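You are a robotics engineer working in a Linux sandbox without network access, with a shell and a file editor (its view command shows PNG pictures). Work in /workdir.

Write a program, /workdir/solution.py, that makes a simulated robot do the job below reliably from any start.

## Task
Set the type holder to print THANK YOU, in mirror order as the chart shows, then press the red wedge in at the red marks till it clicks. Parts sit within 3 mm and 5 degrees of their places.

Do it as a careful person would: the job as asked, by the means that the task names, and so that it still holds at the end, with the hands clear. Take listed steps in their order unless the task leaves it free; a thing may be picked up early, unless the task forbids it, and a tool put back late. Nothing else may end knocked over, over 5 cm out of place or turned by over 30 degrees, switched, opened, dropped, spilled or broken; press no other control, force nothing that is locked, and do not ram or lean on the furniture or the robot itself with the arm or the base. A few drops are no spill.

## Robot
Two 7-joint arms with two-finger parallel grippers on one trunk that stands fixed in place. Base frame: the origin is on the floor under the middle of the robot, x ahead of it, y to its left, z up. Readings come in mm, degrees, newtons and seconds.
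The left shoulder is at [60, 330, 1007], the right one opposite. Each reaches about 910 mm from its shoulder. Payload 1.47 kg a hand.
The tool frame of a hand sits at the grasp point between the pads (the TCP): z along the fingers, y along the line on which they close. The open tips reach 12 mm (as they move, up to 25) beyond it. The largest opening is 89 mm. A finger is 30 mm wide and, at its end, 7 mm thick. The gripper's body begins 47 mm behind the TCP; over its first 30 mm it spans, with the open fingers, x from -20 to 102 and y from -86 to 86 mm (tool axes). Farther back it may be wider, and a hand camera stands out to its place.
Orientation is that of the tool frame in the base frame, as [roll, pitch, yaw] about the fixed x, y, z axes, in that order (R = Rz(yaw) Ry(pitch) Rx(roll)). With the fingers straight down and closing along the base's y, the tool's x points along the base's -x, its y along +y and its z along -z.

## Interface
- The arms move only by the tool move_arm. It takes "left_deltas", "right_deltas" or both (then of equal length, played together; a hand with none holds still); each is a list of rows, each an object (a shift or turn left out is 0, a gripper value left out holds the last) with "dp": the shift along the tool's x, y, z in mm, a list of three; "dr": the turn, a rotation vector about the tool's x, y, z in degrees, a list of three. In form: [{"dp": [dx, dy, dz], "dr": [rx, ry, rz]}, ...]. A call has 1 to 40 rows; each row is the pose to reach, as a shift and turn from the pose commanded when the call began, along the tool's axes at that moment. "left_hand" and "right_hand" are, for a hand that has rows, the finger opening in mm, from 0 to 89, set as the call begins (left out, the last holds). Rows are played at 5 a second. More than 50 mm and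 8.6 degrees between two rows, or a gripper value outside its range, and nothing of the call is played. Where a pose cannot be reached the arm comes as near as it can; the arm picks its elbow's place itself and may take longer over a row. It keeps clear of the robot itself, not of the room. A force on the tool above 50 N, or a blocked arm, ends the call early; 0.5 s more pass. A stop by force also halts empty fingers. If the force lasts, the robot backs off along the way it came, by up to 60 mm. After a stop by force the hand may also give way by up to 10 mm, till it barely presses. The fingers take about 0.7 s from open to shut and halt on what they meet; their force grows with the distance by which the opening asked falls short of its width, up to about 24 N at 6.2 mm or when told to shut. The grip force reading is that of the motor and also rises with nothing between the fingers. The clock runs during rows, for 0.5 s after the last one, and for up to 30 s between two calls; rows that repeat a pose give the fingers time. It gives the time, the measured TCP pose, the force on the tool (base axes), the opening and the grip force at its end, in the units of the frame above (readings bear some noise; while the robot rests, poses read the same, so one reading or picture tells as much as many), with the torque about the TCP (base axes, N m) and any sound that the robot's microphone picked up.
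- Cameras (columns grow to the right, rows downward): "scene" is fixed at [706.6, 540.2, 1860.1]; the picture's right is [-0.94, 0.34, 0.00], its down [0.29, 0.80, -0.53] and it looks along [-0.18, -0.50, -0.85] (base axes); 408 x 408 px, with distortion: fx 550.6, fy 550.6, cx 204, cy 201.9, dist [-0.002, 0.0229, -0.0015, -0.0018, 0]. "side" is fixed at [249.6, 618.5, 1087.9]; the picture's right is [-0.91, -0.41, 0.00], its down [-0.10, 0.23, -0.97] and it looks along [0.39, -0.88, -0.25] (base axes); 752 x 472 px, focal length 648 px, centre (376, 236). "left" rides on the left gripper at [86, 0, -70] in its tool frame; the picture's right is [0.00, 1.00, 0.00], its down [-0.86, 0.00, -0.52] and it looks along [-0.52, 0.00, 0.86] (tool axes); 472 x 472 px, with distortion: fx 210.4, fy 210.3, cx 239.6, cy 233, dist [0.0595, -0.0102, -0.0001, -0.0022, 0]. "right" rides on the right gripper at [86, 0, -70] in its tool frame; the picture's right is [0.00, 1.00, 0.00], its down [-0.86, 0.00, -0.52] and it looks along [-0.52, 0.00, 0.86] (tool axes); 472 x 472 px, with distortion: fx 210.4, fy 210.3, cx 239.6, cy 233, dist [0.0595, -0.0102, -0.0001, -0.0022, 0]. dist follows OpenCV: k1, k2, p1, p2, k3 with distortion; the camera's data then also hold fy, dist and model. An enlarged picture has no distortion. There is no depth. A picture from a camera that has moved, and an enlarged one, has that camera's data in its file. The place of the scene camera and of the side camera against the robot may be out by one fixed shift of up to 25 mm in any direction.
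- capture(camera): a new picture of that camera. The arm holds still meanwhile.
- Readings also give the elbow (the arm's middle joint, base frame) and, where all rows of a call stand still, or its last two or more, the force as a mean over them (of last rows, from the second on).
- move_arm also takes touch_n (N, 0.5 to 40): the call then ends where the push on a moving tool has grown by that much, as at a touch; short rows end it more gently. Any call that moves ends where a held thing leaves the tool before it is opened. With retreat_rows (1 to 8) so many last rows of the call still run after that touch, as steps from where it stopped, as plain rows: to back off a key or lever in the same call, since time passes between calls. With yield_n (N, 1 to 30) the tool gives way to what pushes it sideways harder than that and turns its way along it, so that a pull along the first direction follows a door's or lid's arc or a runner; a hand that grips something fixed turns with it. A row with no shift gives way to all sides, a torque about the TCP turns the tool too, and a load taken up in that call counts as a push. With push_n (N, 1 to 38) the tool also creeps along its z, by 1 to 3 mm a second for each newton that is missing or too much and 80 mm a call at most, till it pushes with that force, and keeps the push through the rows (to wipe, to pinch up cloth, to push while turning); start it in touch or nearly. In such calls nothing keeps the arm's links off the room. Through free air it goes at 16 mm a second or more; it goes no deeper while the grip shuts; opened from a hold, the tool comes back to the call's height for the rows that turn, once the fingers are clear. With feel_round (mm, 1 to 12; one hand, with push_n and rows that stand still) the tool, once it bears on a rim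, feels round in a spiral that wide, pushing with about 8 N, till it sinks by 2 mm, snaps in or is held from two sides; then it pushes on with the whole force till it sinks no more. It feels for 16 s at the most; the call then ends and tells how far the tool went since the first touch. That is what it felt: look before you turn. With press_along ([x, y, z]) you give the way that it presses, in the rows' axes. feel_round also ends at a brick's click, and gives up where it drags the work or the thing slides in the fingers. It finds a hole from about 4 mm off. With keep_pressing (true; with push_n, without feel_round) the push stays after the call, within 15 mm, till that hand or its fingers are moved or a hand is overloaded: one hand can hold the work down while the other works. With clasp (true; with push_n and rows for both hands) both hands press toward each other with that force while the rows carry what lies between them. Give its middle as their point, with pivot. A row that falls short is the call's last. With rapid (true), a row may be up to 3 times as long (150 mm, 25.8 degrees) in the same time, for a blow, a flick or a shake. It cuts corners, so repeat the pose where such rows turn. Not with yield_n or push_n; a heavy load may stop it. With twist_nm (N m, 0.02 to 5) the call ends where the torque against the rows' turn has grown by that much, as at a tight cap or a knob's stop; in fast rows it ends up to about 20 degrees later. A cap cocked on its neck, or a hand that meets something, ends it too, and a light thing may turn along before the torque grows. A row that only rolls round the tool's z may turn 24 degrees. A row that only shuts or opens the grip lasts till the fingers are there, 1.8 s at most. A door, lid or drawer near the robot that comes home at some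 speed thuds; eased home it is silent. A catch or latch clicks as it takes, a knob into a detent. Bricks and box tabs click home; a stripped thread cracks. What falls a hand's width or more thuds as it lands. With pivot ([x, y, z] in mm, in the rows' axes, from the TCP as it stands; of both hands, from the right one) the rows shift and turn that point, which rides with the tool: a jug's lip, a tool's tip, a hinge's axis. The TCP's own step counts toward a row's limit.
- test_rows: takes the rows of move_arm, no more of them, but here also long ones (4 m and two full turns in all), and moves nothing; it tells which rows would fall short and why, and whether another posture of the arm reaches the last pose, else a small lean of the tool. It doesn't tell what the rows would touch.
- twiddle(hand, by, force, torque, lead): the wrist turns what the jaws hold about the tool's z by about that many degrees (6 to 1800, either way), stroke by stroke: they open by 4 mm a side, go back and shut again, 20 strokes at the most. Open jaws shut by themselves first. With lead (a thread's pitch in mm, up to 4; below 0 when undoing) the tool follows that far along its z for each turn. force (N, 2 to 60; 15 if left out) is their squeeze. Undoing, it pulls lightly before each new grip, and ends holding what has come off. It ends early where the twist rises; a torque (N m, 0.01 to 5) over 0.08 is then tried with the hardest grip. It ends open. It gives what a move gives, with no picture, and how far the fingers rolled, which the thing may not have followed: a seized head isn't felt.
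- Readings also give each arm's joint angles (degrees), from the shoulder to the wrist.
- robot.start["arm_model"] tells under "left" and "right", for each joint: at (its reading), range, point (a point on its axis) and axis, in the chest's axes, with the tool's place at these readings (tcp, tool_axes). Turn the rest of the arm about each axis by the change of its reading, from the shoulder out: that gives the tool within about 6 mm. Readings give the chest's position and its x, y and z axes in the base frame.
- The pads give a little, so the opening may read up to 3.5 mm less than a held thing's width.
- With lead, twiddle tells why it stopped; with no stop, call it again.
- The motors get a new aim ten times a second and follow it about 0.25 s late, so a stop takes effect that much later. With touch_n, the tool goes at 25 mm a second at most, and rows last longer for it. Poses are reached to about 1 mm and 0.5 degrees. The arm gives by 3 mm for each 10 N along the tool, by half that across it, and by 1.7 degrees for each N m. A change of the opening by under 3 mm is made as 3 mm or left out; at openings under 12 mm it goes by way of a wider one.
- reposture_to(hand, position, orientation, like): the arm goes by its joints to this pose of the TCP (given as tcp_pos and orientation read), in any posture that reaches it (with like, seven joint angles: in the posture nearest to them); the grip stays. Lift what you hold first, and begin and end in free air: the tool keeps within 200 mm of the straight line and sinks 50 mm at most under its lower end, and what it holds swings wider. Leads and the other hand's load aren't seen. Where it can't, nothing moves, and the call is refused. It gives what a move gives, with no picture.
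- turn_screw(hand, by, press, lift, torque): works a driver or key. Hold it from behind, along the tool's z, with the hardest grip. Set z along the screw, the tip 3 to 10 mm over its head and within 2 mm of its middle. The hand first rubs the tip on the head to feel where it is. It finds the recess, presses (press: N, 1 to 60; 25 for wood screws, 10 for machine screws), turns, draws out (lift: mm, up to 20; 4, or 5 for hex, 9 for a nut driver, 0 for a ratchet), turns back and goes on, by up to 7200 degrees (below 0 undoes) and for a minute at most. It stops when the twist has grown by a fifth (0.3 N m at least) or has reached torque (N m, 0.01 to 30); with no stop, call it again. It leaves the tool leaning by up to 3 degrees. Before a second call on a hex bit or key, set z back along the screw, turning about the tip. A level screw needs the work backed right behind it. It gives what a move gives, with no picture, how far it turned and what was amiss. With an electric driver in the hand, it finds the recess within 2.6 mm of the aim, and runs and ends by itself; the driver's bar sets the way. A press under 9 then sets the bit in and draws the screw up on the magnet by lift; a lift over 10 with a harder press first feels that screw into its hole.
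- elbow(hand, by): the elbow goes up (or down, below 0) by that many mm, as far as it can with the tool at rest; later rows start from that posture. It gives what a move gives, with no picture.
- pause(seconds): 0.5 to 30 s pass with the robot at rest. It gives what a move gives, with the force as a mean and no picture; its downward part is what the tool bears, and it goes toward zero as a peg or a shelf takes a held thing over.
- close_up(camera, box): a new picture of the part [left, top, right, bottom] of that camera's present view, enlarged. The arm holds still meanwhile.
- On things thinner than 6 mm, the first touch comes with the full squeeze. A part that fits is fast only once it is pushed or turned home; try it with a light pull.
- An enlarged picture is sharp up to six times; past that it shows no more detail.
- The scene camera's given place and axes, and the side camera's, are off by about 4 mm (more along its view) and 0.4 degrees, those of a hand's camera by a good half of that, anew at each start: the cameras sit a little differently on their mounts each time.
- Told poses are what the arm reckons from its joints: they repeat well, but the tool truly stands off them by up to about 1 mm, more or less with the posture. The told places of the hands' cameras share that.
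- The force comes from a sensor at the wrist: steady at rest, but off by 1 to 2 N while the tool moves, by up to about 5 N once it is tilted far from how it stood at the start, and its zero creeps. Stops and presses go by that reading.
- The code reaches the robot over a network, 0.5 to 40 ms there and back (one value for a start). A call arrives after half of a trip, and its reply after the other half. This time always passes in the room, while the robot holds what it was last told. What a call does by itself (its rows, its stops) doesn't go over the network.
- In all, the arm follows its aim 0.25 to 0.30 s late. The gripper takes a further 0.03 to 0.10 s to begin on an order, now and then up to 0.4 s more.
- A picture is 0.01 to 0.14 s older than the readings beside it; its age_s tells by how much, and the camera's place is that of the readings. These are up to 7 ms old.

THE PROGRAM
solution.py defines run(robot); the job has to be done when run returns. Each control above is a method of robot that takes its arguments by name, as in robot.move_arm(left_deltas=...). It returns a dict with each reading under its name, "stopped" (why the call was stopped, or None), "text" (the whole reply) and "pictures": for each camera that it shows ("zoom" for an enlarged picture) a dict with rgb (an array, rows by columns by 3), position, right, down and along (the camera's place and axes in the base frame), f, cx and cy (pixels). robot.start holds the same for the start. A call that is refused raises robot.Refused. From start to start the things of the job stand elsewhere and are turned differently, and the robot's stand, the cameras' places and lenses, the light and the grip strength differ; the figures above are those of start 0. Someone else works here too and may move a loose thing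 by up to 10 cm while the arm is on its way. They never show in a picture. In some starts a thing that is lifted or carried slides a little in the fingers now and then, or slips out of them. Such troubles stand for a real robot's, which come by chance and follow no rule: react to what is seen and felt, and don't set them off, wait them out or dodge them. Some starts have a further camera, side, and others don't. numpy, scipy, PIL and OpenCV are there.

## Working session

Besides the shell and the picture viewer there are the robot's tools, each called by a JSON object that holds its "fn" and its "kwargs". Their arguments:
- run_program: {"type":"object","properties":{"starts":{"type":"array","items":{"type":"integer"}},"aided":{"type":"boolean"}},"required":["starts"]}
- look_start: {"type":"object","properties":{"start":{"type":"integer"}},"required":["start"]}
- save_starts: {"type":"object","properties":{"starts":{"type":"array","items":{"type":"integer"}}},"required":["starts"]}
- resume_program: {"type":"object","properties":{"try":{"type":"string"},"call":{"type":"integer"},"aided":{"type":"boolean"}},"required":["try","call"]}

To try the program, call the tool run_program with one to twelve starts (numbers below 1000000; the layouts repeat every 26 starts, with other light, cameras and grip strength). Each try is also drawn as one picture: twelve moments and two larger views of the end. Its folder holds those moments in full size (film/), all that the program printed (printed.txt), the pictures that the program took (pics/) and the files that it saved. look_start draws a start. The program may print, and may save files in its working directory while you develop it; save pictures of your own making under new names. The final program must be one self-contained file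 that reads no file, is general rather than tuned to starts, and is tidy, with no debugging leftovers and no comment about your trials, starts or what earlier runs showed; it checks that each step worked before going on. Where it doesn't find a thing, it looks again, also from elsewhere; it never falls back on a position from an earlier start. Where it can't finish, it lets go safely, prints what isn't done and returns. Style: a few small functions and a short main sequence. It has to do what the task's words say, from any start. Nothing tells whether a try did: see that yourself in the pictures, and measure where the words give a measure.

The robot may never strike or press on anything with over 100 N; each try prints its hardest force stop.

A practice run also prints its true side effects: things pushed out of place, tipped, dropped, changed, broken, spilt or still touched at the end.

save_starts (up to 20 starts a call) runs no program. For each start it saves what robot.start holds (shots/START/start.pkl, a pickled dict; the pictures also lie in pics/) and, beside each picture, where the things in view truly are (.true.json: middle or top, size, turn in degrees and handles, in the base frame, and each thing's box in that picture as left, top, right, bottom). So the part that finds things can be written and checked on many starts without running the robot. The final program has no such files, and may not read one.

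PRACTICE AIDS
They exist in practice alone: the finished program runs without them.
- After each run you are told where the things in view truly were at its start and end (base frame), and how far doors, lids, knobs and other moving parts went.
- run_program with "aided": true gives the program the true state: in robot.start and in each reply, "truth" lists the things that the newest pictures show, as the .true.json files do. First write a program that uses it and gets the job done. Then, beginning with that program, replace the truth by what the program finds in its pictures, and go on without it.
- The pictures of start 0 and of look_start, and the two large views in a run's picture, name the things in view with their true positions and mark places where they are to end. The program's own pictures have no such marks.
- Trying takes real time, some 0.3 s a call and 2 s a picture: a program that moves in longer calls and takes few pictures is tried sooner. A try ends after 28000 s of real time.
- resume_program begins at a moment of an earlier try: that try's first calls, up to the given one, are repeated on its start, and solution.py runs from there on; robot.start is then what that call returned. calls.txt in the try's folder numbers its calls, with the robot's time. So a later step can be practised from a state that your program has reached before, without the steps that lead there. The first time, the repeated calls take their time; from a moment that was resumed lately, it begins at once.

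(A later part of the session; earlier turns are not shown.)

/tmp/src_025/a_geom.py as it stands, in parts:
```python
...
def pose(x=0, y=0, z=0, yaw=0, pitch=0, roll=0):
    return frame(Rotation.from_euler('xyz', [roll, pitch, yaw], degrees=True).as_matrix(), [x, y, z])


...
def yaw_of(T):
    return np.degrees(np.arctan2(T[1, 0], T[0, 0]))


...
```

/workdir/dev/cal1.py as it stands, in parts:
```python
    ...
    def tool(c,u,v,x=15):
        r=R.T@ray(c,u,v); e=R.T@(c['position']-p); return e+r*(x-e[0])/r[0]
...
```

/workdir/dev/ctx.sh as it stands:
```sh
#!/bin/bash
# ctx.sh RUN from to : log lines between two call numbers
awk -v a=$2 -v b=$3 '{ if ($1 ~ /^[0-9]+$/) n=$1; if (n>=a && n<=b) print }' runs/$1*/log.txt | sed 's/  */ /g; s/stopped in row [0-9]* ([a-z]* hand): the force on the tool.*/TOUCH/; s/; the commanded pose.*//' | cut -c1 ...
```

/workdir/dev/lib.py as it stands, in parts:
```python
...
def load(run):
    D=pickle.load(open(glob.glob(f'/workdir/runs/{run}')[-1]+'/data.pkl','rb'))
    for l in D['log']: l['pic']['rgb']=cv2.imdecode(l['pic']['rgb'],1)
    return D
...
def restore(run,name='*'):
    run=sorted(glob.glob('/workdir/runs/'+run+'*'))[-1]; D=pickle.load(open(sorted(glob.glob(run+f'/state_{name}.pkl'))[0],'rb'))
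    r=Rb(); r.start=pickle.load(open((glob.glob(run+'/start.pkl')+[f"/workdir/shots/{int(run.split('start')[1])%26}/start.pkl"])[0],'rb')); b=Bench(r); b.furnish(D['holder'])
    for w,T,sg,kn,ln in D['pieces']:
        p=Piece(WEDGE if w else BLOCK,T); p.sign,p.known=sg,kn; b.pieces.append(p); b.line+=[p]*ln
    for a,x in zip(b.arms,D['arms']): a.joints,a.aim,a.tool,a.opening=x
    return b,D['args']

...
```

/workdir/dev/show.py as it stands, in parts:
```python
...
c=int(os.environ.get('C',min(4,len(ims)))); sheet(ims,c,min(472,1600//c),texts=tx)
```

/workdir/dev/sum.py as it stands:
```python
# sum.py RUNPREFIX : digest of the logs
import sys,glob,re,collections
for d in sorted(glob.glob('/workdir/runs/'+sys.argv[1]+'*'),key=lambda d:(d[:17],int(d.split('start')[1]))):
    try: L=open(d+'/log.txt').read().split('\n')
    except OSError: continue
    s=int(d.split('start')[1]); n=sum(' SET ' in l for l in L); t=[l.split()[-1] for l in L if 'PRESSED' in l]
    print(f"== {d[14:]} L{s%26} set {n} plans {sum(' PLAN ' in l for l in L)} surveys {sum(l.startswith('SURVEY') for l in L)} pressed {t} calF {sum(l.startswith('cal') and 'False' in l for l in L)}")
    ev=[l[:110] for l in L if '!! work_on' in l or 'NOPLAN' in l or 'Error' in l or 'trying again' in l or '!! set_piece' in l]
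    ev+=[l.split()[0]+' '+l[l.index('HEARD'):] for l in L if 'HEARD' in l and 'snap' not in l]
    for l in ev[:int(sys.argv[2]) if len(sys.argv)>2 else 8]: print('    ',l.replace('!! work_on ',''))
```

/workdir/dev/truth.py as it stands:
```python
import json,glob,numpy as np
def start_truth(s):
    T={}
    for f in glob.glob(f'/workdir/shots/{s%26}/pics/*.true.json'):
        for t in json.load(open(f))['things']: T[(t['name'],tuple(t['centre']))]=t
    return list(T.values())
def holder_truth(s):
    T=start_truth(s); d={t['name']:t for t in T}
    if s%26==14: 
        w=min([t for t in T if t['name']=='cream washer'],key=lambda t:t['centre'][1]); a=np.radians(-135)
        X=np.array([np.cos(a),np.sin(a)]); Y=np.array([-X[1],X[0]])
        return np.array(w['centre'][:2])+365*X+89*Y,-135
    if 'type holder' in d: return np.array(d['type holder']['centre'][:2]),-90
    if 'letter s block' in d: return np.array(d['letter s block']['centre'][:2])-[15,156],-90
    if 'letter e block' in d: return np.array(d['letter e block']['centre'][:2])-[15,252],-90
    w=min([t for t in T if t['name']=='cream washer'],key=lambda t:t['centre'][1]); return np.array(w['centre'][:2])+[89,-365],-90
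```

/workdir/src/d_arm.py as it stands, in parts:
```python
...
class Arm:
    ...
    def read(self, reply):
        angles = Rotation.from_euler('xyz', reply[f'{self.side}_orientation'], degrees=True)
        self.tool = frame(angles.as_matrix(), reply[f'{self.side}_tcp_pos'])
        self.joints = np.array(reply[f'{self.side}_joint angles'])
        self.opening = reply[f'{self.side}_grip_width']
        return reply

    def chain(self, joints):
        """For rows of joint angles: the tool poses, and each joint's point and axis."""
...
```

{"fn": "run_program", "kwargs": {"starts": [48,51,54,66]}}

```text
start 48: the program ran to its end; ended at 773 s after 530 calls; force stops 0; side effects: none; picture: runs/031_start48/film.png
truly, at the start (base frame, mm): flower block middle [572.0, -249.0, 762.0], turned 153.0 degrees; letter u block middle [512.0, 21.0, 753.0], turned 12.0 degrees; letter o block middle [648.0, -550.0, 753.0], turned 80.0 degrees; letter y block middle [769.0, 20.0, 762.0], turned 21.0 degrees; heart block middle [584.0, -458.0, 762.0], turned -156.0 degrees; letter k block middle [587.0, 32.0, 762.0], turned 57.0 degrees; letter n block middle [520.0, -292.0, 753.0], turned 26.0 degrees; letter a block middle [544.0, -22.0, 753.0], turned -88.0 degrees; letter h block middle [552.0, -514.0, 753.0], turned 133.0 degrees; letter t block middle [558.0, -130.0, 762.0], turned 81.0 degrees; flower block middle [586.0, -368.0, 762.0], turned -124.0 degrees; red wedge middle [521.0, -243.0, 746.0], turned 116.0 degrees; type holder middle [631.0, -205.0, 761.0], turned -90.0 degrees; cream washer middle [542.0, 160.0, 758.0], turned -90.0 degrees; letter e block middle [646.0, 47.0, 762.0], turned -90.0 degrees; letter s block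 middle [646.0, -49.0, 762.0], turned -90.0 degrees
truly, at the end (base frame, mm): flower block middle [631.0, -118.0, 776.0], turned -90.0 degrees; letter u block middle [631.0, -134.0, 776.0], turned -90.0 degrees; letter o block middle [631.0, -150.0, 776.0], turned -90.0 degrees; letter y block middle [631.0, -166.0, 776.0], turned -90.0 degrees; heart block middle [631.0, -182.0, 776.0], turned -90.0 degrees; letter k block middle [631.0, -198.0, 776.0], turned -90.0 degrees; letter n block middle [632.0, -214.0, 776.0], turned -90.0 degrees; letter a block middle [631.0, -230.0, 776.0], turned -90.0 degrees; letter h block middle [631.0, -245.0, 776.0], turned -90.0 degrees; letter t block middle [631.0, -261.0, 776.0], turned -90.0 degrees; flower block middle [632.0, -277.0, 776.0], turned -90.0 degrees; red wedge middle [631.0, -293.0, 775.0], turned 90.0 degrees; spacer strip middle [528.0, 349.0, 758.0], turned -90.0 degrees; spacer strip middle [528.0, 501.0, 758.0], turned -90.0 degrees; spacer strip middle [572.0, 349.0, 758.0], turned -90.0 degrees; spacer strip middle [572.0, 501.0, 758.0], turned -90.0 degrees
The line is set and the wedge has clicked.

start 51: the program ran to its end; ended at 843 s after 609 calls; force stops 0; side effects: none; picture: runs/031_start51/film.png
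truly, at the start (base frame, mm): flower block middle [682.0, -503.0, 753.0], turned 4.0 degrees; letter u block middle [565.0, -265.0, 753.0], turned -170.0 degrees; letter o block middle [618.0, -250.0, 762.0], turned -146.0 degrees; letter y block middle [657.0, -31.0, 762.0], turned 89.0 degrees; heart block middle [790.0, -435.0, 762.0], turned -133.0 degrees; letter k block middle [578.0, -36.0, 748.0], turned -18.0 degrees; letter n block middle [719.0, -432.0, 762.0], turned -179.0 degrees; letter a block middle [624.0, -115.0, 762.0], turned -109.0 degrees; letter h block middle [571.0, -313.0, 753.0], turned -149.0 degrees; letter t block middle [572.0, 56.0, 753.0], turned -83.0 degrees; flower block middle [572.0, -471.0, 753.0], turned -48.0 degrees; red wedge middle [730.0, -378.0, 755.0], turned 31.0 degrees; cream washer middle [592.0, 160.0, 758.0], turned -90.0 degrees; cream washer middle [592.0, 220.0, 758.0], turned -90.0 degrees; letter e block middle [696.0, 47.0, 762.0], turned -90.0 degrees; yellow page middle [676.0, 189.0, 760.0], turned -90.0 degrees
truly, at the end (base frame, mm): flower block middle [681.0, -277.0, 776.0], turned -90.0 degrees; letter u block middle [681.0, -134.0, 776.0], turned -90.0 degrees; letter o block middle [681.0, -150.0, 776.0], turned -90.0 degrees; letter y block middle [681.0, -166.0, 776.0], turned -90.0 degrees; heart block middle [681.0, -182.0, 776.0], turned -90.0 degrees; letter k block middle [681.0, -198.0, 776.0], turned -90.0 degrees; letter n block middle [681.0, -213.0, 776.0], turned -90.0 degrees; letter a block middle [681.0, -229.0, 776.0], turned -90.0 degrees; letter h block middle [681.0, -245.0, 776.0], turned -90.0 degrees; letter t block middle [681.0, -261.0, 776.0], turned -90.0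 degrees; flower block middle [681.0, -118.0, 776.0], turned -90.0 degrees; red wedge middle [681.0, -293.0, 775.0], turned 90.0 degrees; spacer strip middle [578.0, 349.0, 758.0], turned -90.0 degrees; spacer strip middle [578.0, 501.0, 758.0], turned -90.0 degrees; spacer strip middle [622.0, 349.0, 758.0], turned -90.0 degrees; cream washer middle [592.0, 220.0, 758.0], turned -90.0 degrees
The line is set and the wedge has clicked.

start 54: the program ran to its end; ended at 2012 s after 1012 calls; force stops 0; side effects: none; picture: runs/031_start54/film.png
truly, at the start (base frame, mm): flower block middle [574.0, -166.0, 762.0], turned 102.0 degrees; letter u block middle [683.0, 124.0, 762.0], turned -161.0 degrees; letter o block middle [674.0, -276.0, 762.0], turned 59.0 degrees; letter y block middle [661.0, 87.0, 762.0], turned 92.0 degrees; heart block middle [614.0, -270.0, 762.0], turned -167.0 degrees; letter k block middle [526.0, 12.0, 751.0], turned -81.0 degrees; letter n block middle [766.0, -426.0, 753.0], turned -10.0 degrees; letter a block middle [525.0, 100.0, 753.0], turned 100.0 degrees; letter h block middle [528.0, -177.0, 753.0], turned 8.0 degrees; letter t block middle [521.0, -72.0, 753.0], turned -111.0 degrees; flower block middle [739.0, -308.0, 762.0], turned -8.0 degrees; red wedge middle [681.0, -161.0, 755.0], turned -19.0 degrees; cream washer middle [542.0, 260.0, 758.0], turned -90.0 degrees; letter e block middle [646.0, 147.0, 762.0], turned -90.0 degrees; letter s block middle [646.0, 51.0, 762.0], turned -90.0 degrees; cream washer middle [542.0, 320.0, 758.0], turned -90.0 degrees
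truly, at the end (base frame, mm): flower block middle [631.0, -18.0, 776.0], turned 90.0 degrees; letter u block middle [631.0, -34.0, 776.0], turned -90.0 degrees; letter o block middle [631.0, -50.0, 776.0], turned -90.0 degrees; letter y block middle [631.0, -66.0, 776.0], turned -90.0 degrees; heart block middle [631.0, -82.0, 776.0], turned -90.0 degrees; letter k block middle [631.0, -98.0, 776.0], turned -90.0 degrees; letter n block middle [631.0, -114.0, 776.0], turned -90.0 degrees; letter a block middle [631.0, -130.0, 776.0], turned -90.0 degrees; letter h block middle [631.0, -146.0, 776.0], turned -90.0 degrees; letter t block middle [581.0, -277.0, 760.0], turned -90.0 degrees; flower block middle [739.0, -308.0, 762.0], turned -8.0 degrees; red wedge middle [681.0, -161.0, 755.0], turned -19.0 degrees; spacer strip middle [528.0, 449.0, 758.0], turned -90.0 degrees; cream washer middle [542.0, 320.0, 758.0], turned -90.0 degrees; cream washer middle [542.0, 260.0, 758.0], turned -90.0 degrees; spacer strip middle [572.0, 449.0, 758.0], turned -90.0 degrees
Not done: the T could not be set. Still to set: ['T', 'flower', 'wedge

start 66: the program ran to its end; ended at 908 s after 636 calls; force stops 0; side effects: none; picture: runs/031_start66/film.png
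truly, at the start (base frame, mm): flower block middle [288.0, -510.0, 753.0], turned 125.0 degrees; letter u block middle [579.0, -361.0, 762.0], turned 18.0 degrees; letter o block middle [393.0, -761.0, 762.0], turned 30.0 degrees; letter y block middle [528.0, -303.0, 753.0], turned -26.0 degrees; heart block middle [266.0, -652.0, 762.0], turned 60.0 degrees; letter k block middle [371.0, -495.0, 762.0], turned -154.0 degrees; letter n block middle [388.0, -437.0, 748.0], turned 125.0 degrees; letter a block middle [648.0, -459.0, 762.0], turned -149.0 degrees; letter h block middle [348.0, -785.0, 762.0], turned 0.0 degrees; letter t block middle [426.0, -400.0, 753.0], turned 61.0 degrees; flower block middle [216.0, -653.0, 762.0], turned -20.0 degrees; red wedge middle [328.0, -479.0, 746.0], turned 161.0 degrees; cream washer middle [638.0, -199.0, 758.0], turned -135.0 degrees; cream washer middle [680.0, -157.0, 758.0], turned -135.0 degrees; type holder middle [443.0, -520.0, 761.0], turned -135.0 degrees
truly, at the end (base frame, mm): flower block middle [504.0, -459.0, 776.0], turned 45.0 degrees; letter u block middle [493.0, -470.0, 776.0], turned -135.0 degrees; letter o block middle [482.0, -481.0, 776.0], turned -135.0 degrees; letter y block middle [470.0, -493.0, 776.0], turned -135.0 degrees; heart block middle [459.0, -504.0, 776.0], turned -135.0 degrees; letter k block middle [448.0, -515.0, 776.0], turned -135.0 degrees; letter n block middle [437.0, -526.0, 776.0], turned -135.0 degrees; letter a block middle [425.0, -538.0, 776.0], turned -135.0 degrees; letter h block middle [414.0, -549.0, 776.0], turned -135.0 degrees; letter t block middle [403.0, -560.0, 776.0], turned -135.0 degrees; flower block middle [392.0, -572.0, 776.0], turned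 -135.0 degrees; red wedge middle [381.0, -583.0, 775.0], turned 45.0 degrees; letter s block middle [564.0, -420.0, 762.0], turned -135.0 degrees; type holder middle [443.0, -520.0, 761.0], turned -135.0 degrees; letter e block middle [632.0, -353.0, 762.0], turned -135.0 degrees; cream washer middle [638.0, -199.0, 758.0], turned -135.0 degrees
The line is set and the wedge has clicked.
```

```bash
cd /workdir; python3 dev/sum.py 031 2>&1 | cut -c1-140; n=$(grep -n "SET H" runs/031_start54/log.txt | cut -d: -f1); sed -n "$n,$((n+75))p" runs/031_start54/log.txt | sed 's/  */ /g' | cut -c1-150; wc -l /tmp/move.txt; grep NO /tmp/move.txt
```

```text
== 031_start48 L22 set 12 plans 14 surveys 1 pressed ['765.6'] calF 0
== 031_start51 L25 set 12 plans 16 surveys 1 pressed ['836.5'] calF 1
     164 a piece is not well in the fingers
     276 a piece has slid in the fingers
== 031_start54 L2 set 9 plans 32 surveys 1 pressed [] calF 0
     274 a piece has slid in the fingers
     360 a piece is not where it was
     860 a piece has slid in the fingers
     943 a move was refused: it found no way there; nothing moved
     958 a move was refused: it found no way there; nothing moved
     1001 !! set_piece the T could not be set
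== 031_start66 L14 set 12 plans 18 surveys 1 pressed ['901.1'] calF 3
     217 a piece is not well in the fingers
     302 a piece has slid in the fingers
     428 stopped (right hand): the held thing left the tool; the commanded pose is now the measured one
463 SET H [41.3 -0.6 3.5] y-0.2 t0.0 want 42.0 time 650.7
464 gl r [ 42. -106. 70.3] y90.0 t25.0d e [ 0. -0.3 0.3] F [0.1 0.4 0.5] w 60.0 
464 PLAN T [ -32.4 -111.8 -19.6] y-19.9 t0.0 -> [160. -50. -13.1] y0.0 t90.0 right grasp [ 0. 18.1 17.8] [ 0. -0.6 -0.8]
465 gl r [ 42. -106. 70.3] y90.0 t25.0d e [ 0. -0.3 0.3] F [0.2 0.3 0.7] w 24.7 
469 tr r [-26. -94.6 58.8] y-109.8 t35.0d [ 18 44 0 77 20 88 -148] 
470 gl r [-26.1 -94.9 58.5] y-110.0 t35.0d e [ 0.2 -0.2 0.3] F [-1.3 0.1 1.3] w 24.7 
471 fit B 0.73 [ -33.5 -109.4 -19.6] y-21.8 t0.0
473 gl r [-26.2 -92.7 30. ] y-111.9 t35.1d e [ 0.6 -0.2 -0.2] F [-1.2 -0.1 0.9] w 24.7 
474 gl r [-27.3 -92.7 -1.4] y-111.9 t35.1d e [-0.5 -0.2 0.4] F [-1.5 -0.2 1.4] w 24.7 4 
475 gl r [-27.3 -92.7 -1.4] y-111.9 t35.0d e [-0.5 -0.2 0.4] F [-1.6 -0. 1.3] w 16.1 
476 gl r [-27.1 -92.2 38.7] y-111.9 t35.0d e [-0.3 0.3 0.5] F [-1.7 -0. 1. ] w 16.1 
483 tr r [159.7 -67.6 45.5] y-90.1 t55.0d [ 8 12 1 139 -164 26 -10] 
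484 gl r [159.8 -67.5 45.4] y-90.2 t55.0d e [-0.2 0.3 0.4] F [-0. 0.8 0.9] w 16.1 
485 grasp_seen 0.78 n 136 d [-1. 0.8 0. ] [ 0.6 0. -0. ]
486 gl r [160.9 -68.6 25.3] y-90.3 t54.5d e [-0. -0.2 0.2] F [0.2 0.6 0.9] w 16.1 
487 gl r [161.1 -68.6 8.8] y-90.3 t54.5d e [ 0.2 -0.2 -0.3] F [0.3 0.4 1.1] w 16.1 3 
488 gl r [160.9 -68.5 5.8] y-90.3 t54.5d e [-0. -0.1 8.7] F [-0. 0.4 1.6] w 16.1 2 stopped in row 9 (right hand): the force on the tool changed 
489 gl r [160.9 -68.5 5.8] y-90.3 t54.5d e [0. 0. 0.] F [-0. 0.5 1. ] w 24.7 
490 gl r [160.8 -68.7 69.9] y-90.3 t54.5d e [-0.1 -0.2 -0.1] F [-0. 0.3 0.9] w 24.7 
493 tr r [ 70.6 -83.7 63.3] y-2.7 t24.8d [ 22 12 0 130 -43 29 149] 
494 gl r [ 70.6 -83.8 63.3] y-2.2 t24.8d e [0.1 0. 0.6] F [0.6 0.3 0.1] w 60.0 
495 fit B 0.89 [160.3 -51.7 -13.1] y-0.1 t90.0
497 fit B 0 [ 76. -147. -8.] y90.0 t0.0
498 fit B 0 [ 119.2 -143.5 -8. ] y90.0 t0.0
499 gl r [ 70.6 -83.7 70.1] y-2.2 t24.8d e [0.1 0.1 0.1] F [0.3 0.8 0.2] w 60.0 
499 PLAN T [160.3 -51.7 -13.1] y-0.1 t90.0 -> [160. -50. -13.1] y0.0 t90.0 right grasp [ 0. 21. -0.] [ 0. -1. 0.]
500 gl r [ 70.6 -83.7 70. ] y-2.2 t24.8d e [0.1 0.1 0. ] F [0.4 0.9 0.2] w 24.7 
503 tr r [160.1 -51.2 68. ] y89.7 t0.1d [ 6 19 1 114 0 47 8] 
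504 gl r [160. -51.4 67.9] y89.6 t0.1d e [-0.2 0.3 0. ] F [-0.3 -0.2 0.4] w 24.7 
505 fit B 0.77 [161.1 -51.8 -13.1] y-0.2 t90.0
507 gl r [161. -51.7 39.8] y89.6 t0.1d e [-0. 0. -0.1] F [0. 0. 0.8] w 24.7 
508 gl r [161.2 -51.4 8. ] y89.6 t0.1d e [0.2 0.3 0.1] F [-0.2 -0.2 0.7] w 24.7 4 
509 gl r [161.2 -51.4 8. ] y89.6 t0.1d e [0.2 0.3 0.1] F [-0.1 -0.1 0.6] w 16.1 
510 gl r [161.5 -51.4 48.4] y89.6 t0.1d e [0.5 0.3 0.5] F [-0.1 0.1 0.6] w 16.1 
511 tr r [159.7 -49.8 48.1] y90.1 t0.1d [ 6 22 1 115 0 44 7] 
512 gl r [159.9 -49.8 48.3] y90.1 t0.1d e [-0.1 0.2 0.4] F [ 0.1 -0.2 0.4] w 16.1 
513 grasp_seen 0.79 n 99 d [ 0.5 -0.6 0.4] [0.9 0. 0. ]
514 gl r [159.7 -48.8 27.1] y90.1 t0.6d e [ 0.2 0.2 -0.4] F [-0.4 0.1 0.4] w 16.1 
515 gl r [159.7 -48.6 11.5] y90.1 t1.0d e [0.2 0.4 0. ] F [-0.2 -0.3 0.4] w 16.1 3 
516 gl r [159.7 -48.7 7.8] y90.1 t1.0d e [0.2 0.3 8.3] F [-0.5 -0.1 0.8] w 16.1 2 stopped in row 8 (right hand): the force on the tool changed 
517 gl r [159.7 -48.7 7.8] y90.1 t1.0d e [0. 0. 0.] F [-0.4 -0.1 0.4] w 24.7 
518 gl r [159.2 -49. 70.3] y90.1 t1.0d e [-0.5 -0.3 0.3] F [-0.2 0.6 0.5] w 24.7 
521 tr r [ 89.9 -91.9 77.8] y-0.2 t25.1d [ 21 6 -7 141 -31 10 134] 
522 gl r [ 89.9 -91.9 77.8] y-0.2 t25.1d e [-0.1 0.4 0.3] F [0.5 0.1 0.6] w 60.0 
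523 fit B 0.89 [159. -49.5 -13.1] y0.6 t90.0
524 PLAN T [159. -49.5 -13.1] y0.6 t90.0 -> [160. -50. -13.1] y0.0 t90.0 right grasp [ 0. 21. 0.] [-0. -1. 0.]
525 gl r [ 89.9 -91.9 77.8] y-0.2 t25.1d e [-0.1 0.4 0.3] F [0.3 0.3 0.4] w 36.0 
526 tr r [159. -49.3 67.5] y0.6 t0.1d [ 7 20 0 114 0 47 96] 
527 gl r [159. -49.5 67.6] y0.6 t0.1d e [ 0. -0. -0.2] F [-0.2 0.1 0.7] w 36.0 
528 fit B 0.88 [158.5 -49.6 -13.1] y0.2 t90.0
530 gl r [158.7 -49.6 39.9] y0.1 t0.2d e [ 0.2 -0. 0. ] F [-0.4 0.1 1. ] w 36.0 
531 gl r [158.5 -49.6 8. ] y0.1 t0.2d e [ 0. -0. 0.1] F [0.1 0.1 0.5] w 36.0 4 
532 gl r [158.5 -49.5 8.1] y0.1 t0.2d e [0. 0.1 0.2] F [0.2 0.1 0.7] w 27.1 
533 gl r [158.4 -49.7 47.8] y0.1 t0.2d e [-0.1 -0.1 -0.1] F [-0.2 -0.3 0.4] w 27.1 
534 tr r [159.6 -49.8 47.9] y0.1 t0.2d [ 7 22 0 115 0 44 97] 
535 gl r [159.4 -49.8 47.9] y0.1 t0.2d e [-0.6 0.2 0. ] F [-0.2 -0.2 0.5] w 27.1 
536 grasp_seen 0.75 n 121 d [-0.3 -0.7 -0.4] [-0. 0. 0.9]
537 gl r [160.8 -48.9 28.7] y0.1 t0.8d e [0.2 0.4 0.4] F [-0.3 0.1 0.6] w 27.1 
538 gl r [160.6 -49.1 11.9] y0.1 t0.8d e [ 0. 0.2 -0.4] F [0.1 0.2 0.6] w 27.1 3 
539 gl r [160.5 -49. 8.1] y0.1 t0.8d e [-0.1 0.3 7.8] F [-0.1 0.5 1.3] w 27.1 2 stopped in row 9 (right hand): the force on the tool changed 
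540 gl r [160.5 -48.9 8.1] y0.1 t0.8d e [-0. 0.1 0. ] F [0.1 0.2 0.7] w 36.0 
541 gl r [160.2 -49.2 69.6] y0.1 t0.8d e [-0.3 -0.2 -0.4] F [-0.2 0.1 0.9] w 36.0 
542 tr r [112.8 -89.4 92.6] y2.3 t25.1d [ 14 3 0 141 30 13 76] 
543 gl r [112.7 -89.4 92.6] y2.3 t25.1d e [-0. -0. 0.3] F [-0.4 0.1 0.6] w 60.0 
544 fit B 0.95 [160.7 -49.8 -13.1] y-0.2 t90.0
545 PLAN T [160.7 -49.8 -13.1] y-0.2 t90.0 -> [160. -50. -13.1] y0.0 t90.0 right grasp [ 0. 21. 0.] [-0. -1. 0.]
546 gl r [112.7 -89.4 92.6] y2.3 t25.1d e [-0. -0. 0.3] F [-0.3 -0. 0.7] w 36.0 
549 tr r [160.1 -49.7 67.8] y179.8 t0.1d [ 4 20 3 114 -1 47 -82] 
550 gl r [160.3 -49.9 68. ] y179.6 t0.1d e [-0.3 -0.1 0.1] F [-0.2 0.1 0.4] w 36.0 
551 fit B 1.02 [161.9 -48.2 -13.1] y-0.2 t90.0
553 gl r [162. -47.6 40.2] y179.6 t0.1d e [0.1 0.6 0.4] F [-0.1 0.2 0.8] w 36.0 
554 gl r [161.8 -48. 8.2] y179.6 t0.1d e [-0.1 0.2 0.4] F [-0.3 0.3 0.7] w 36.0 4 
555 gl r [161.8 -48. 8.1] y179.6 t0.1d e [-0.1 0.2 0.2] F [-0.1 0.1 0.6] w 27.1 
556 gl r [161.5 -47.8 48.2] y179.6 t0.1d e [-0.4 0.4 0.4] F [ 0.3 -0.4 0.4] w 27.1 
557 tr r [160. -49.7 48. ] y-179.9 t0.1d [ 6 22 2 115 -1 44 -83] 
558 gl r [160. -49.6 47.9] y-179.9 t0.1d e [0. 0.4 0. ] F [-0.2 -0.6 0. ] w 27.1 
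300 /tmp/move.txt
306 L20 U [-108.  212.] y-34 up[0 0 1] NOPLAN0 near 131 n1 t21
335 L23 H [142. 193.] y-172 up[0 0 1] NOPLAN0 near 136 n1 t20
```

```bash
cd /workdir && ls runs/031_start54/*.pkl | xargs -n1 basename | tr '\n' ' '; cat > /tmp/a.py <<'E'
exec(open('/workdir/dev/lib.py').read())
b,a=restore('031_start54','1001_set_piece'); H=inv(b.holder)
for p in b.pieces: print(p.sign,p.known,p in b.line,(H@p.pose)[:3,3],round(yaw_of(H@p.pose),1),p.pose[2,2].round(2))
E
python3 /tmp/a.py; W=150 bash dev/ctx.sh 031_start54 440 463;  grep REFUSED runs/031*/log.txt
```

```text
rec.pkl start.pkl state_1001_set_piece.pkl state_274_work_on.pkl state_360_work_on.pkl state_860_work_on.pkl state_943_travel.pkl state_943_work_on.pkl state_958_travel.pkl state_958_work_on.pkl sweeps.pkl flower True False [203.52 106.32 -10.6 ] -97.6 1.0
wedge True False [ 57.09  48.14 -18.  ] -103.0 0.0
S True False [-154.8    13.22  -10.6 ] 0.0 1.0
E True False [-251.99   14.29  -10.6 ] -0.2 1.0
R True False [-155.74   69.83  -10.6 ] -0.1 1.0
flower True True [-85.75  -1.01   3.5 ] -0.1 1.0
U True True [-69.57  -0.92   3.5 ] 0.1 1.0
O True True [-53.79  -1.62   3.5 ] 0.2 1.0
Y True True [-37.91  -0.8    3.5 ] 0.5 1.0
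heart True True [-21.97  -0.85   3.5 ] -0.1 1.0
wedge True False [91.85 13.2  15.99] 90.0 0.73
K True True [-6.24 -1.02  3.5 ] -0.9 1.0
N True True [ 9.48 -0.99  3.5 ] -0.1 1.0
A True True [25.36 -1.15  3.5 ] -0.1 1.0
H True True [41.34 -0.64  3.5 ] -0.2 1.0
None False False [170.64 -51.98 -13.15] -0.1 0.0
440 fit B 0.82 [ 71.1 -103.1 -19.6] y98.9 t0.0
442 gl r [ 69.4 -94.2 36.1] y-81.0 t0.2d e [-0.3 -0.1 -0.3] F [-0.2 0.2 0.2] w 30.7 
443 gl r [ 70.2 -93.9 4.4] y-81.1 t0.2d e [0.5 0.2 0. ] F [-0.5 -0.2 0.7] w 30.7 4 
444 gl r [ 70.1 -93.9 4.5] y-81.1 t0.2d e [0.4 0.2 0.1] F [-0.5 -0.2 0.6] w 22.1 
445 gl r [ 69.2 -94.4 44.5] y-81.1 t0.2d e [-0.5 -0.3 0.1] F [-0.1 -0.1 0.6] w 22.1 
448 tr r [51.2 0. 67.7] y-179.8 t0.1d [ 15 32 2 94 -2 54 -72] 
449 gl r [51.3 0. 67.4] y-179.7 t0.1d e [ 0.1 0. -0.1] F [-0.5 -0. 0.4] w 22.1 
450 grasp_seen 0.67 n 126 d [ 0.2 0.5 -0.1] [ 0. 1.3 -0. ]
451 refit_holder 0.61 n 184 d [-0. 0. 0.] [ 0. 0. -0.]
452 gl r [53.8 -0.4 59.7] y179.9 t1.3d e [ 0.3 0.1 -0.1] F [-0.3 0.1 0.3] w 22.1 
453 gl r [53.3 -0.5 39.8] y-180.0 t1.3d e [-0.2 0. -0. ] F [-0.2 -0. 0.2] w 22.1 4 
454 gl r [53.4 -0.2 29.3] y179.9 t1.3d e [-0.1 0.3 -0.5] F [-0.2 0.1 0.5] w 22.1 8 
455 gl r [48.9 -0.1 29.9] y-180.0 t1.3d e [2.4 0.4 0.1] F [ 1. -0.1 0.8] w 22.1 2 TOUCH
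456 gl r [49.3 -0.2 27.9] y179.9 t1.2d e [ 0.4 -0.1 3. ] F [ 0.6 -0.1 1.3] w 22.1 3 TOUCH
457 gl r [49.1 -0.3 27.9] y179.9 t1.2d e [-0.2 -0.1 0. ] F [ 0.2 -0.1 0.6] w 30.7 
458 gl r [48.7 -0.9 69.7] y179.9 t1.2d e [-0.6 -0.7 -0.3] F [-0.4 -0.1 0.6] w 30.7 
461 tr r [ 42.4 -105.6 65.1] y90.0 t25.3d [ 23 8 -3 139 -42 12 59] 
462 gl r [ 41.9 -105.8 64.5] y90.0 t25.0d e [-0.1 -0.1 -0. ] F [0.3 0.3 0.5] w 60.0 
 read H True
463 holds 0.78 n 105 d [-0.7 -0.6 0. ] [ 0. 0. -0.2]
463 SET H [41.3 -0.6 3.5] y-0.2 t0.0 want 42.0 time 650.7
runs/031_start54/log.txt:941 REFUSED reposture_to it found no way there; nothing moved [ 34.3  34.5   0.3  74.3 -24.1  61.   76.5] [ 56.4  66.1   0.   44.5 -36.1  54.2  74.2]
runs/031_start54/log.txt:942 REFUSED reposture_to it found no way there; nothing moved [ 44.9  50.3   1.   59.3 -30.7  57.9  75.6] [ 56.4  66.1   0.   44.5 -36.1  54.2  74.2]
runs/031_start54/log.txt:943 REFUSED reposture_to it found no way there; nothing moved [ 50.7  58.1   0.6  51.9 -33.6  56.4  74.9] [ 56.4  66.1   0.   44.5 -36.1  54.2  74.2]
runs/031_start54/log.txt:957 REFUSED reposture_to it found no way there; nothing moved [ 39.4  42.4   1.3  66.8 -28.   59.6 -58.5] [  56.4   66.1    0.    44.5  -36.1   54.2 -105.9]
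runs/031_start54/log.txt:958 REFUSED reposture_to it found no way there; nothing moved [ 47.6  54.2   1.4  55.6 -32.6  57.3 -82. ] [  56.4   66.1    0.    44.5  -36.1   54.2 -105.9]
runs/031_start54/log.txt:958 REFUSED reposture_to it found no way there; nothing moved [ 47.6  54.2   1.4  55.6 -32.6  57.3 -82. ] [ 52.   60.1   0.7  50.1 -34.4  55.8 -93.9]
```

```bash
cd /workdir && grep -h "fit W" runs/031_start54/log.txt; echo; python3 - <<'E'
import glob,re,numpy as np
# all accepted leaning fits and accepted fits on the holder or off the table, in recent runs
for f in sorted(glob.glob('/workdir/runs/02[345]*/log.txt')+glob.glob('/workdir/runs/031*/log.txt')):
    for l in open(f):
        m=re.match(r'(\d+)\s+fit (\w) ([\d.]+) \[\s*([-\d.]+)\s+([-\d.]+)\s+([-\d.]+)\s*\] y([-\d.]+) t([\d.]+)(d?)',l)
        if m and float(m[3])>=0.5:
            x,y,z,t=map(float,(m[4],m[5],m[6],m[8]))
            if 1<t<89 or m[9] or y<-140 or (abs(x)<110 and abs(y)<25) or float(m[3])<0.58: print(f.split('/')[-2],l.strip())
E
```

```text
32  fit W 0.8 [ 56.3  49.  -18. ] y-103.2 t90.0
297  fit W 0.73 [92.1 13.2 16. ] y90.1 t43.4

023_start27 218  fit B 0.63 [-84.5   0.2   3.4] y-179.9 t0.0
023_start27 227  fit B 0.56 [-93.2  50.  -10.6] y-163.7 t0.0
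023_start27 489  fit B 0.83 [73.4 -2.2  3.4] y-1.0 t0.0
023_start31 229  fit B 0.52 [-164.5  160.4  -10.6] y157.4 t0.0
023_start55 20  fit W 0.74 [ 94.1 -51.9 -17.7] y101.7 t87.2
023_start55 31  fit B 0.52 [ 269.8 -107.5  -19.6] y-164.5 t0.0
023_start55 542  fit W 0.68 [87.7  0.9  2. ] y-179.4 t0.0
023_start55 547  fit W 0.73 [85.9  2.4 13. ] y1.2 t11.9
023_start55 560  fit W 0.64 [88.8 -0.2  2.5] y179.2 t2.8
023_start55 570  fit W 0.82 [87.2  1.4  2. ] y-179.8 t0.0
024_start36 49  fit B 0.51 [-227.5  -23.9  -10.6] y-137.1 t0.0
024_start36 544  fit B 0.62 [73.   0.3  3.4] y-0.8 t0.0
024_start37 119  fit B 0.56 [-60.2 -73.6 -10.6] y-119.8 t0.0
024_start38 214  fit B 0.86 [-65.7  -0.7   3.4] y-177.4 t0.0
024_start38 228  fit B 0.79 [-66.    0.2   3.4] y-176.9 t0.0
024_start40 401  fit B 0.82 [71.3 -0.5  3.4] y0.3 t0.0
024_start41 54  fit B 0.8 [-302.3  -55.9  -17.9] y-84.4 t71.5
024_start41 104  fit B 0.71 [-305.4  -55.1  -17.9] y-82.4 t71.5
024_start41 122  fit B 0.72 [-305.7  -55.4  -17.9] y-82.6 t71.5
024_start41 538  fit W 0.61 [87.  -0.4  2.6] y0.2 t8.0
024_start41 557  fit W 0.6 [89.   0.9  2.6] y-1.2 t8.0
024_start42 34  fit B 0.55 [-102.1 -106.3  -25.2] y-92.5 t90.0
024_start42 255  fit B 0.59 [-305.2  -48.9  -17.7] y-111.2 t66.8
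024_start42 267  fit B 0.71 [-303.9  -48.8  -17.7] y-111.5 t66.8
025_start44 178  fit B 0.57 [221.8  -1.1 -10.6] y105.0 t0.0
025_start49 23  fit B 0.55 [211.9 124.1 -10.6] y-108.2 t0.0
025_start51 170  fit B 0.53 [226.9  37.9 -10.6] y91.3 t0.0
025_start51 300  fit B 0.58 [ -91.8 -151.7  -20.9] y-51.8 t79.0d
025_start51 416  fit B 0.59 [ -92.1 -147.6  -16.4] y-90.4 t68.3
025_start51 531  fit B 0.69 [ -93.1 -150.8  -18.3] y-149.4 t68.0
025_start51 647  fit B 0.52 [-118.8 -151.4  -19.4] y-147.8 t69.1d
031_start51 218  fit B 0.51 [226.9  38.3 -10.6] y91.3 t0.0
031_start51 421  fit B 0.56 [-2.2 -0.3  3.4] y179.2 t0.0
031_start54 297  fit W 0.73 [92.1 13.2 16. ] y90.1 t43.4
031_start66 56  fit B 0.53 [-214.2  -93.   -19.6] y-70.1 t0.0
```

```bash
cd /workdir && cat dev/show.py; python3 dev/show.py 031_start54 297 && cp v/a.png v/b.png && python3 dev/show.py 025_start51 300 416 531 && python3 -c "
import cv2,numpy as np
a,b=cv2.imread('/workdir/v/a.png'),cv2.imread('/workdir/v/b.png'); print(a.shape,b.shape)
h=min(a.shape[0],b.shape[0]); cv2.imwrite('/workdir/v/c.png',np.hstack([b[:h,:h],a[:h]]))"; W=120 bash dev/ctx.sh 031_start54 286 300
```

```text
# show.py RUN n1 n2 ... : pictures with their fits
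exec(open('/workdir/dev/lib.py').read())
import os
run=sorted(glob.glob('/workdir/runs/'+sys.argv[1]+'*'))[-1]; rec=pickle.load(open(run+'/rec.pkl','rb')); ims=[]; tx=[]
Z=dict(zip([int(l.split()[0]) for l in open(run+'/calls.txt') if 'close_up' in l],sorted(glob.glob(run+'/pics/*_zoom.png'))))
for n in map(int,sys.argv[2:]):
    im=cv2.imread(Z[n])[...,::-1].copy()
    for r in rec:
        if r[0]!=n: continue
        v=View.__new__(View); v.axes,v.eye,v.focal,v.centre=r[-4:]
        if r[1]=='piece': T=r[3]; pts=apply(T,(WEDGE if r[2] else BLOCK).outline(apply(inv(T),v.eye))[:,0])
        else: pts=r[2]
        im=draw(v,pts,im=im,r=1.3)
    ims.append(im); tx.append(n)
c=int(os.environ.get('C',min(4,len(ims)))); sheet(ims,c,min(472,1600//c),texts=tx)
(472, 1416, 3) (472, 472, 3)
286 gl r [161. -74.9 7.8] y-90.4 t53.1d e [0. 0.1 0.2] F [0.1 0.8 0.6] w 16.1 3 
287 gl r [161.1 -74.8 4.5] y-90.4 t53.1d e [0.1 0.2 8.9] F [0.1 0.8 1.1] w 16.1 2 TOUCH
288 gl r [161. -74.8 4.5] y-90.4 t53.1d e [-0.1 -0. 0. ] F [0.1 0.8 0.8] w 24.7 
289 gl r [161. -75. 69.9] y-90.4 t53.1d e [-0.1 -0.2 -0.1] F [0.2 1.2 0.1] w 24.7 
293 tr r [ 161. -145.4 196.3] y90.0 t0.1d [-30 -9 37 125 6 63 3] 
294 gl r [ 160.9 -145.4 196.3] y90.1 t0.1d e [-0.1 -0.4 0.3] F [-0.6 0.4 0.4] w 60.0 
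296 fit B 0.62 [160.8 -49.1 -10.6] y178.9 t0.0
 read K True
297 fit W 0.73 [92.1 13.2 16. ] y90.1 t43.4
300 tr r [-116.5 -177.2 196.6] y90.1 t0.2d [ 39 10 2 105 0 65 41] 
```

View /workdir/v/c.png

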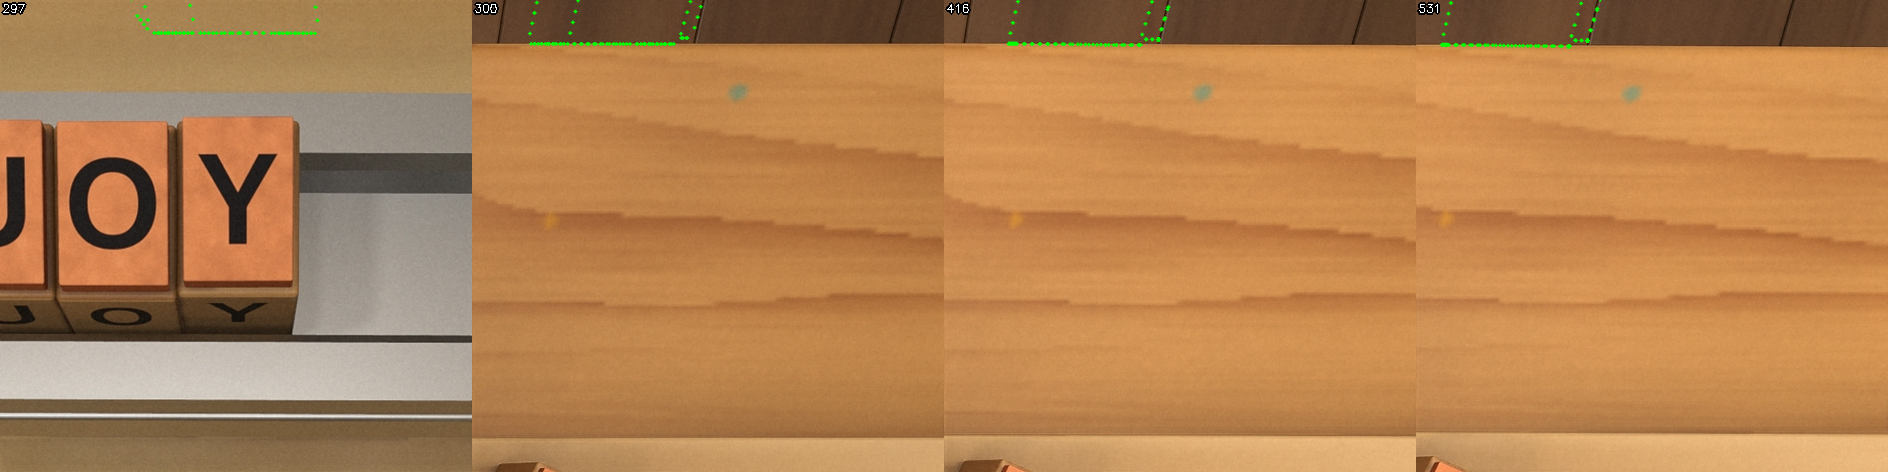

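```bash
cd /workdir && cat > /tmp/a.py <<'E'
exec(open('/workdir/dev/lib.py').read())
b,a=restore('031_start54','943_travel'); H=inv(b.holder); r,l=b.arms
print('left',l.tool[:3,3],l.chain(l.joints[None])[1][0].round())
for j in ([56.4,66.1,0,44.5,-36.1,54.2,74.2],[50.7,58.1,.6,51.9,-33.6,56.4,74.9],[52,60.1,.7,50.1,-34.4,55.8,-93.9],[47.6,54.2,1.4,55.6,-32.6,57.3,-82]):
    T,p,ax=r.chain(np.array([j],float)); print('tool',T[0,:3,3].round(),T[0,:3,2],'elbow',p[0,3].round(),'wrist',p[0,5].round())
# sweeps: duration against joint change, and posture error
for f in sorted(glob.glob('/workdir/runs/031*/sweeps.pkl')):
    sw=pickle.load(open(f,'rb')); d=np.array([[s[0],abs(np.subtract(s[4],s[2])).max(),abs(np.subtract(s[4],s[3])).max(),s[5]] for s in sw])
    ex=d[:,3]-(0.75+d[:,1]*0.0195)
    print(f.split('/')[-2],len(d),'max dj %.0f'%d[:,1].max(),'posture err',np.percentile(d[:,2],[50,95,100]),'extra t',np.percentile(ex,[5,50,90,99]))
    far=[s for s in sw if s[1]=='right' and s[4][0]>42]; print('   ',[np.round(s[4][:4]).astype(int).tolist() for s in far if s[4][1]>45][:8])
E
python3 /tmp/a.py; grep -B3 "refused" runs/024_start40/log.txt | cut -c1-200 | head
```

```text
left [ 611.7 -209.   875.5] [[  60.  330. 1007.]
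 [  60.  330. 1007.]
 [ 217.  137. 1162.]
 [ 234.  116. 1117.]
 [ 453. -155. 1073.]
 [ 453. -155. 1073.]
 [ 532. -219. 1003.]]
tool [571. 273. 840.] [ 0.57 -0.   -0.82] elbow [ 220.  -89. 1078.] wrist [ 412.  200. 1030.]
tool [611. 209. 876.] [ 0.53 -0.07 -0.85] elbow [ 235. -116. 1117.] wrist [ 453.  155. 1073.]
tool [602. 226. 867.] [ 0.54 -0.05 -0.84] elbow [ 232. -109. 1108.] wrist [ 444.  167. 1062.]
tool [626. 176. 892.] [ 0.5  -0.09 -0.86] elbow [ 240. -131. 1136.] wrist [ 470.  130. 1093.]
031_start48 194 max dj 55 posture err [ 0.81  2.99 13.3 ] extra t [-0.05  0.05  0.44  2.03]
    []
031_start51 212 max dj 55 posture err [0.8  2.98 6.9 ] extra t [-0.06  0.04  0.32  1.43]
    []
031_start54 344 max dj 55 posture err [ 1.05  4.93 29.62] extra t [-0.07  0.03  0.51  2.47]
    [[50, 46, -2, 74], [47, 48, -1, 70], [43, 50, 0, 65]]
031_start66 206 max dj 55 posture err [ 1.12  6.48 14.7 ] extra t [-0.06  0.04  0.29  1.43]
    []
420   gl r [130.4 -50.6   5.4] y179.9 t43.4d e [-0.1 -0.2  7.5] F [-0.1  1.4  2.1] w 22.1 2 stopped in row 9 (right hand): the force on the tool changed 
421   gl r [130.4 -50.7   5.4] y179.9 t43.4d e [ 0.1 -0.1  0. ] F [-0.1  1.3  1.7] w 30.8   
422   gl r [130.7 -50.8  69.5] y179.9 t43.4d e [ 0.3 -0.1 -0.5] F [0.1 1.2 1.5] w 30.8   
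425 !! travel a move was refused: it found no way there; nothing moved
425 !! work_on a move was refused: it found no way there; nothing moved
>> wedge: a move was refused: it found no way there; nothing moved
```

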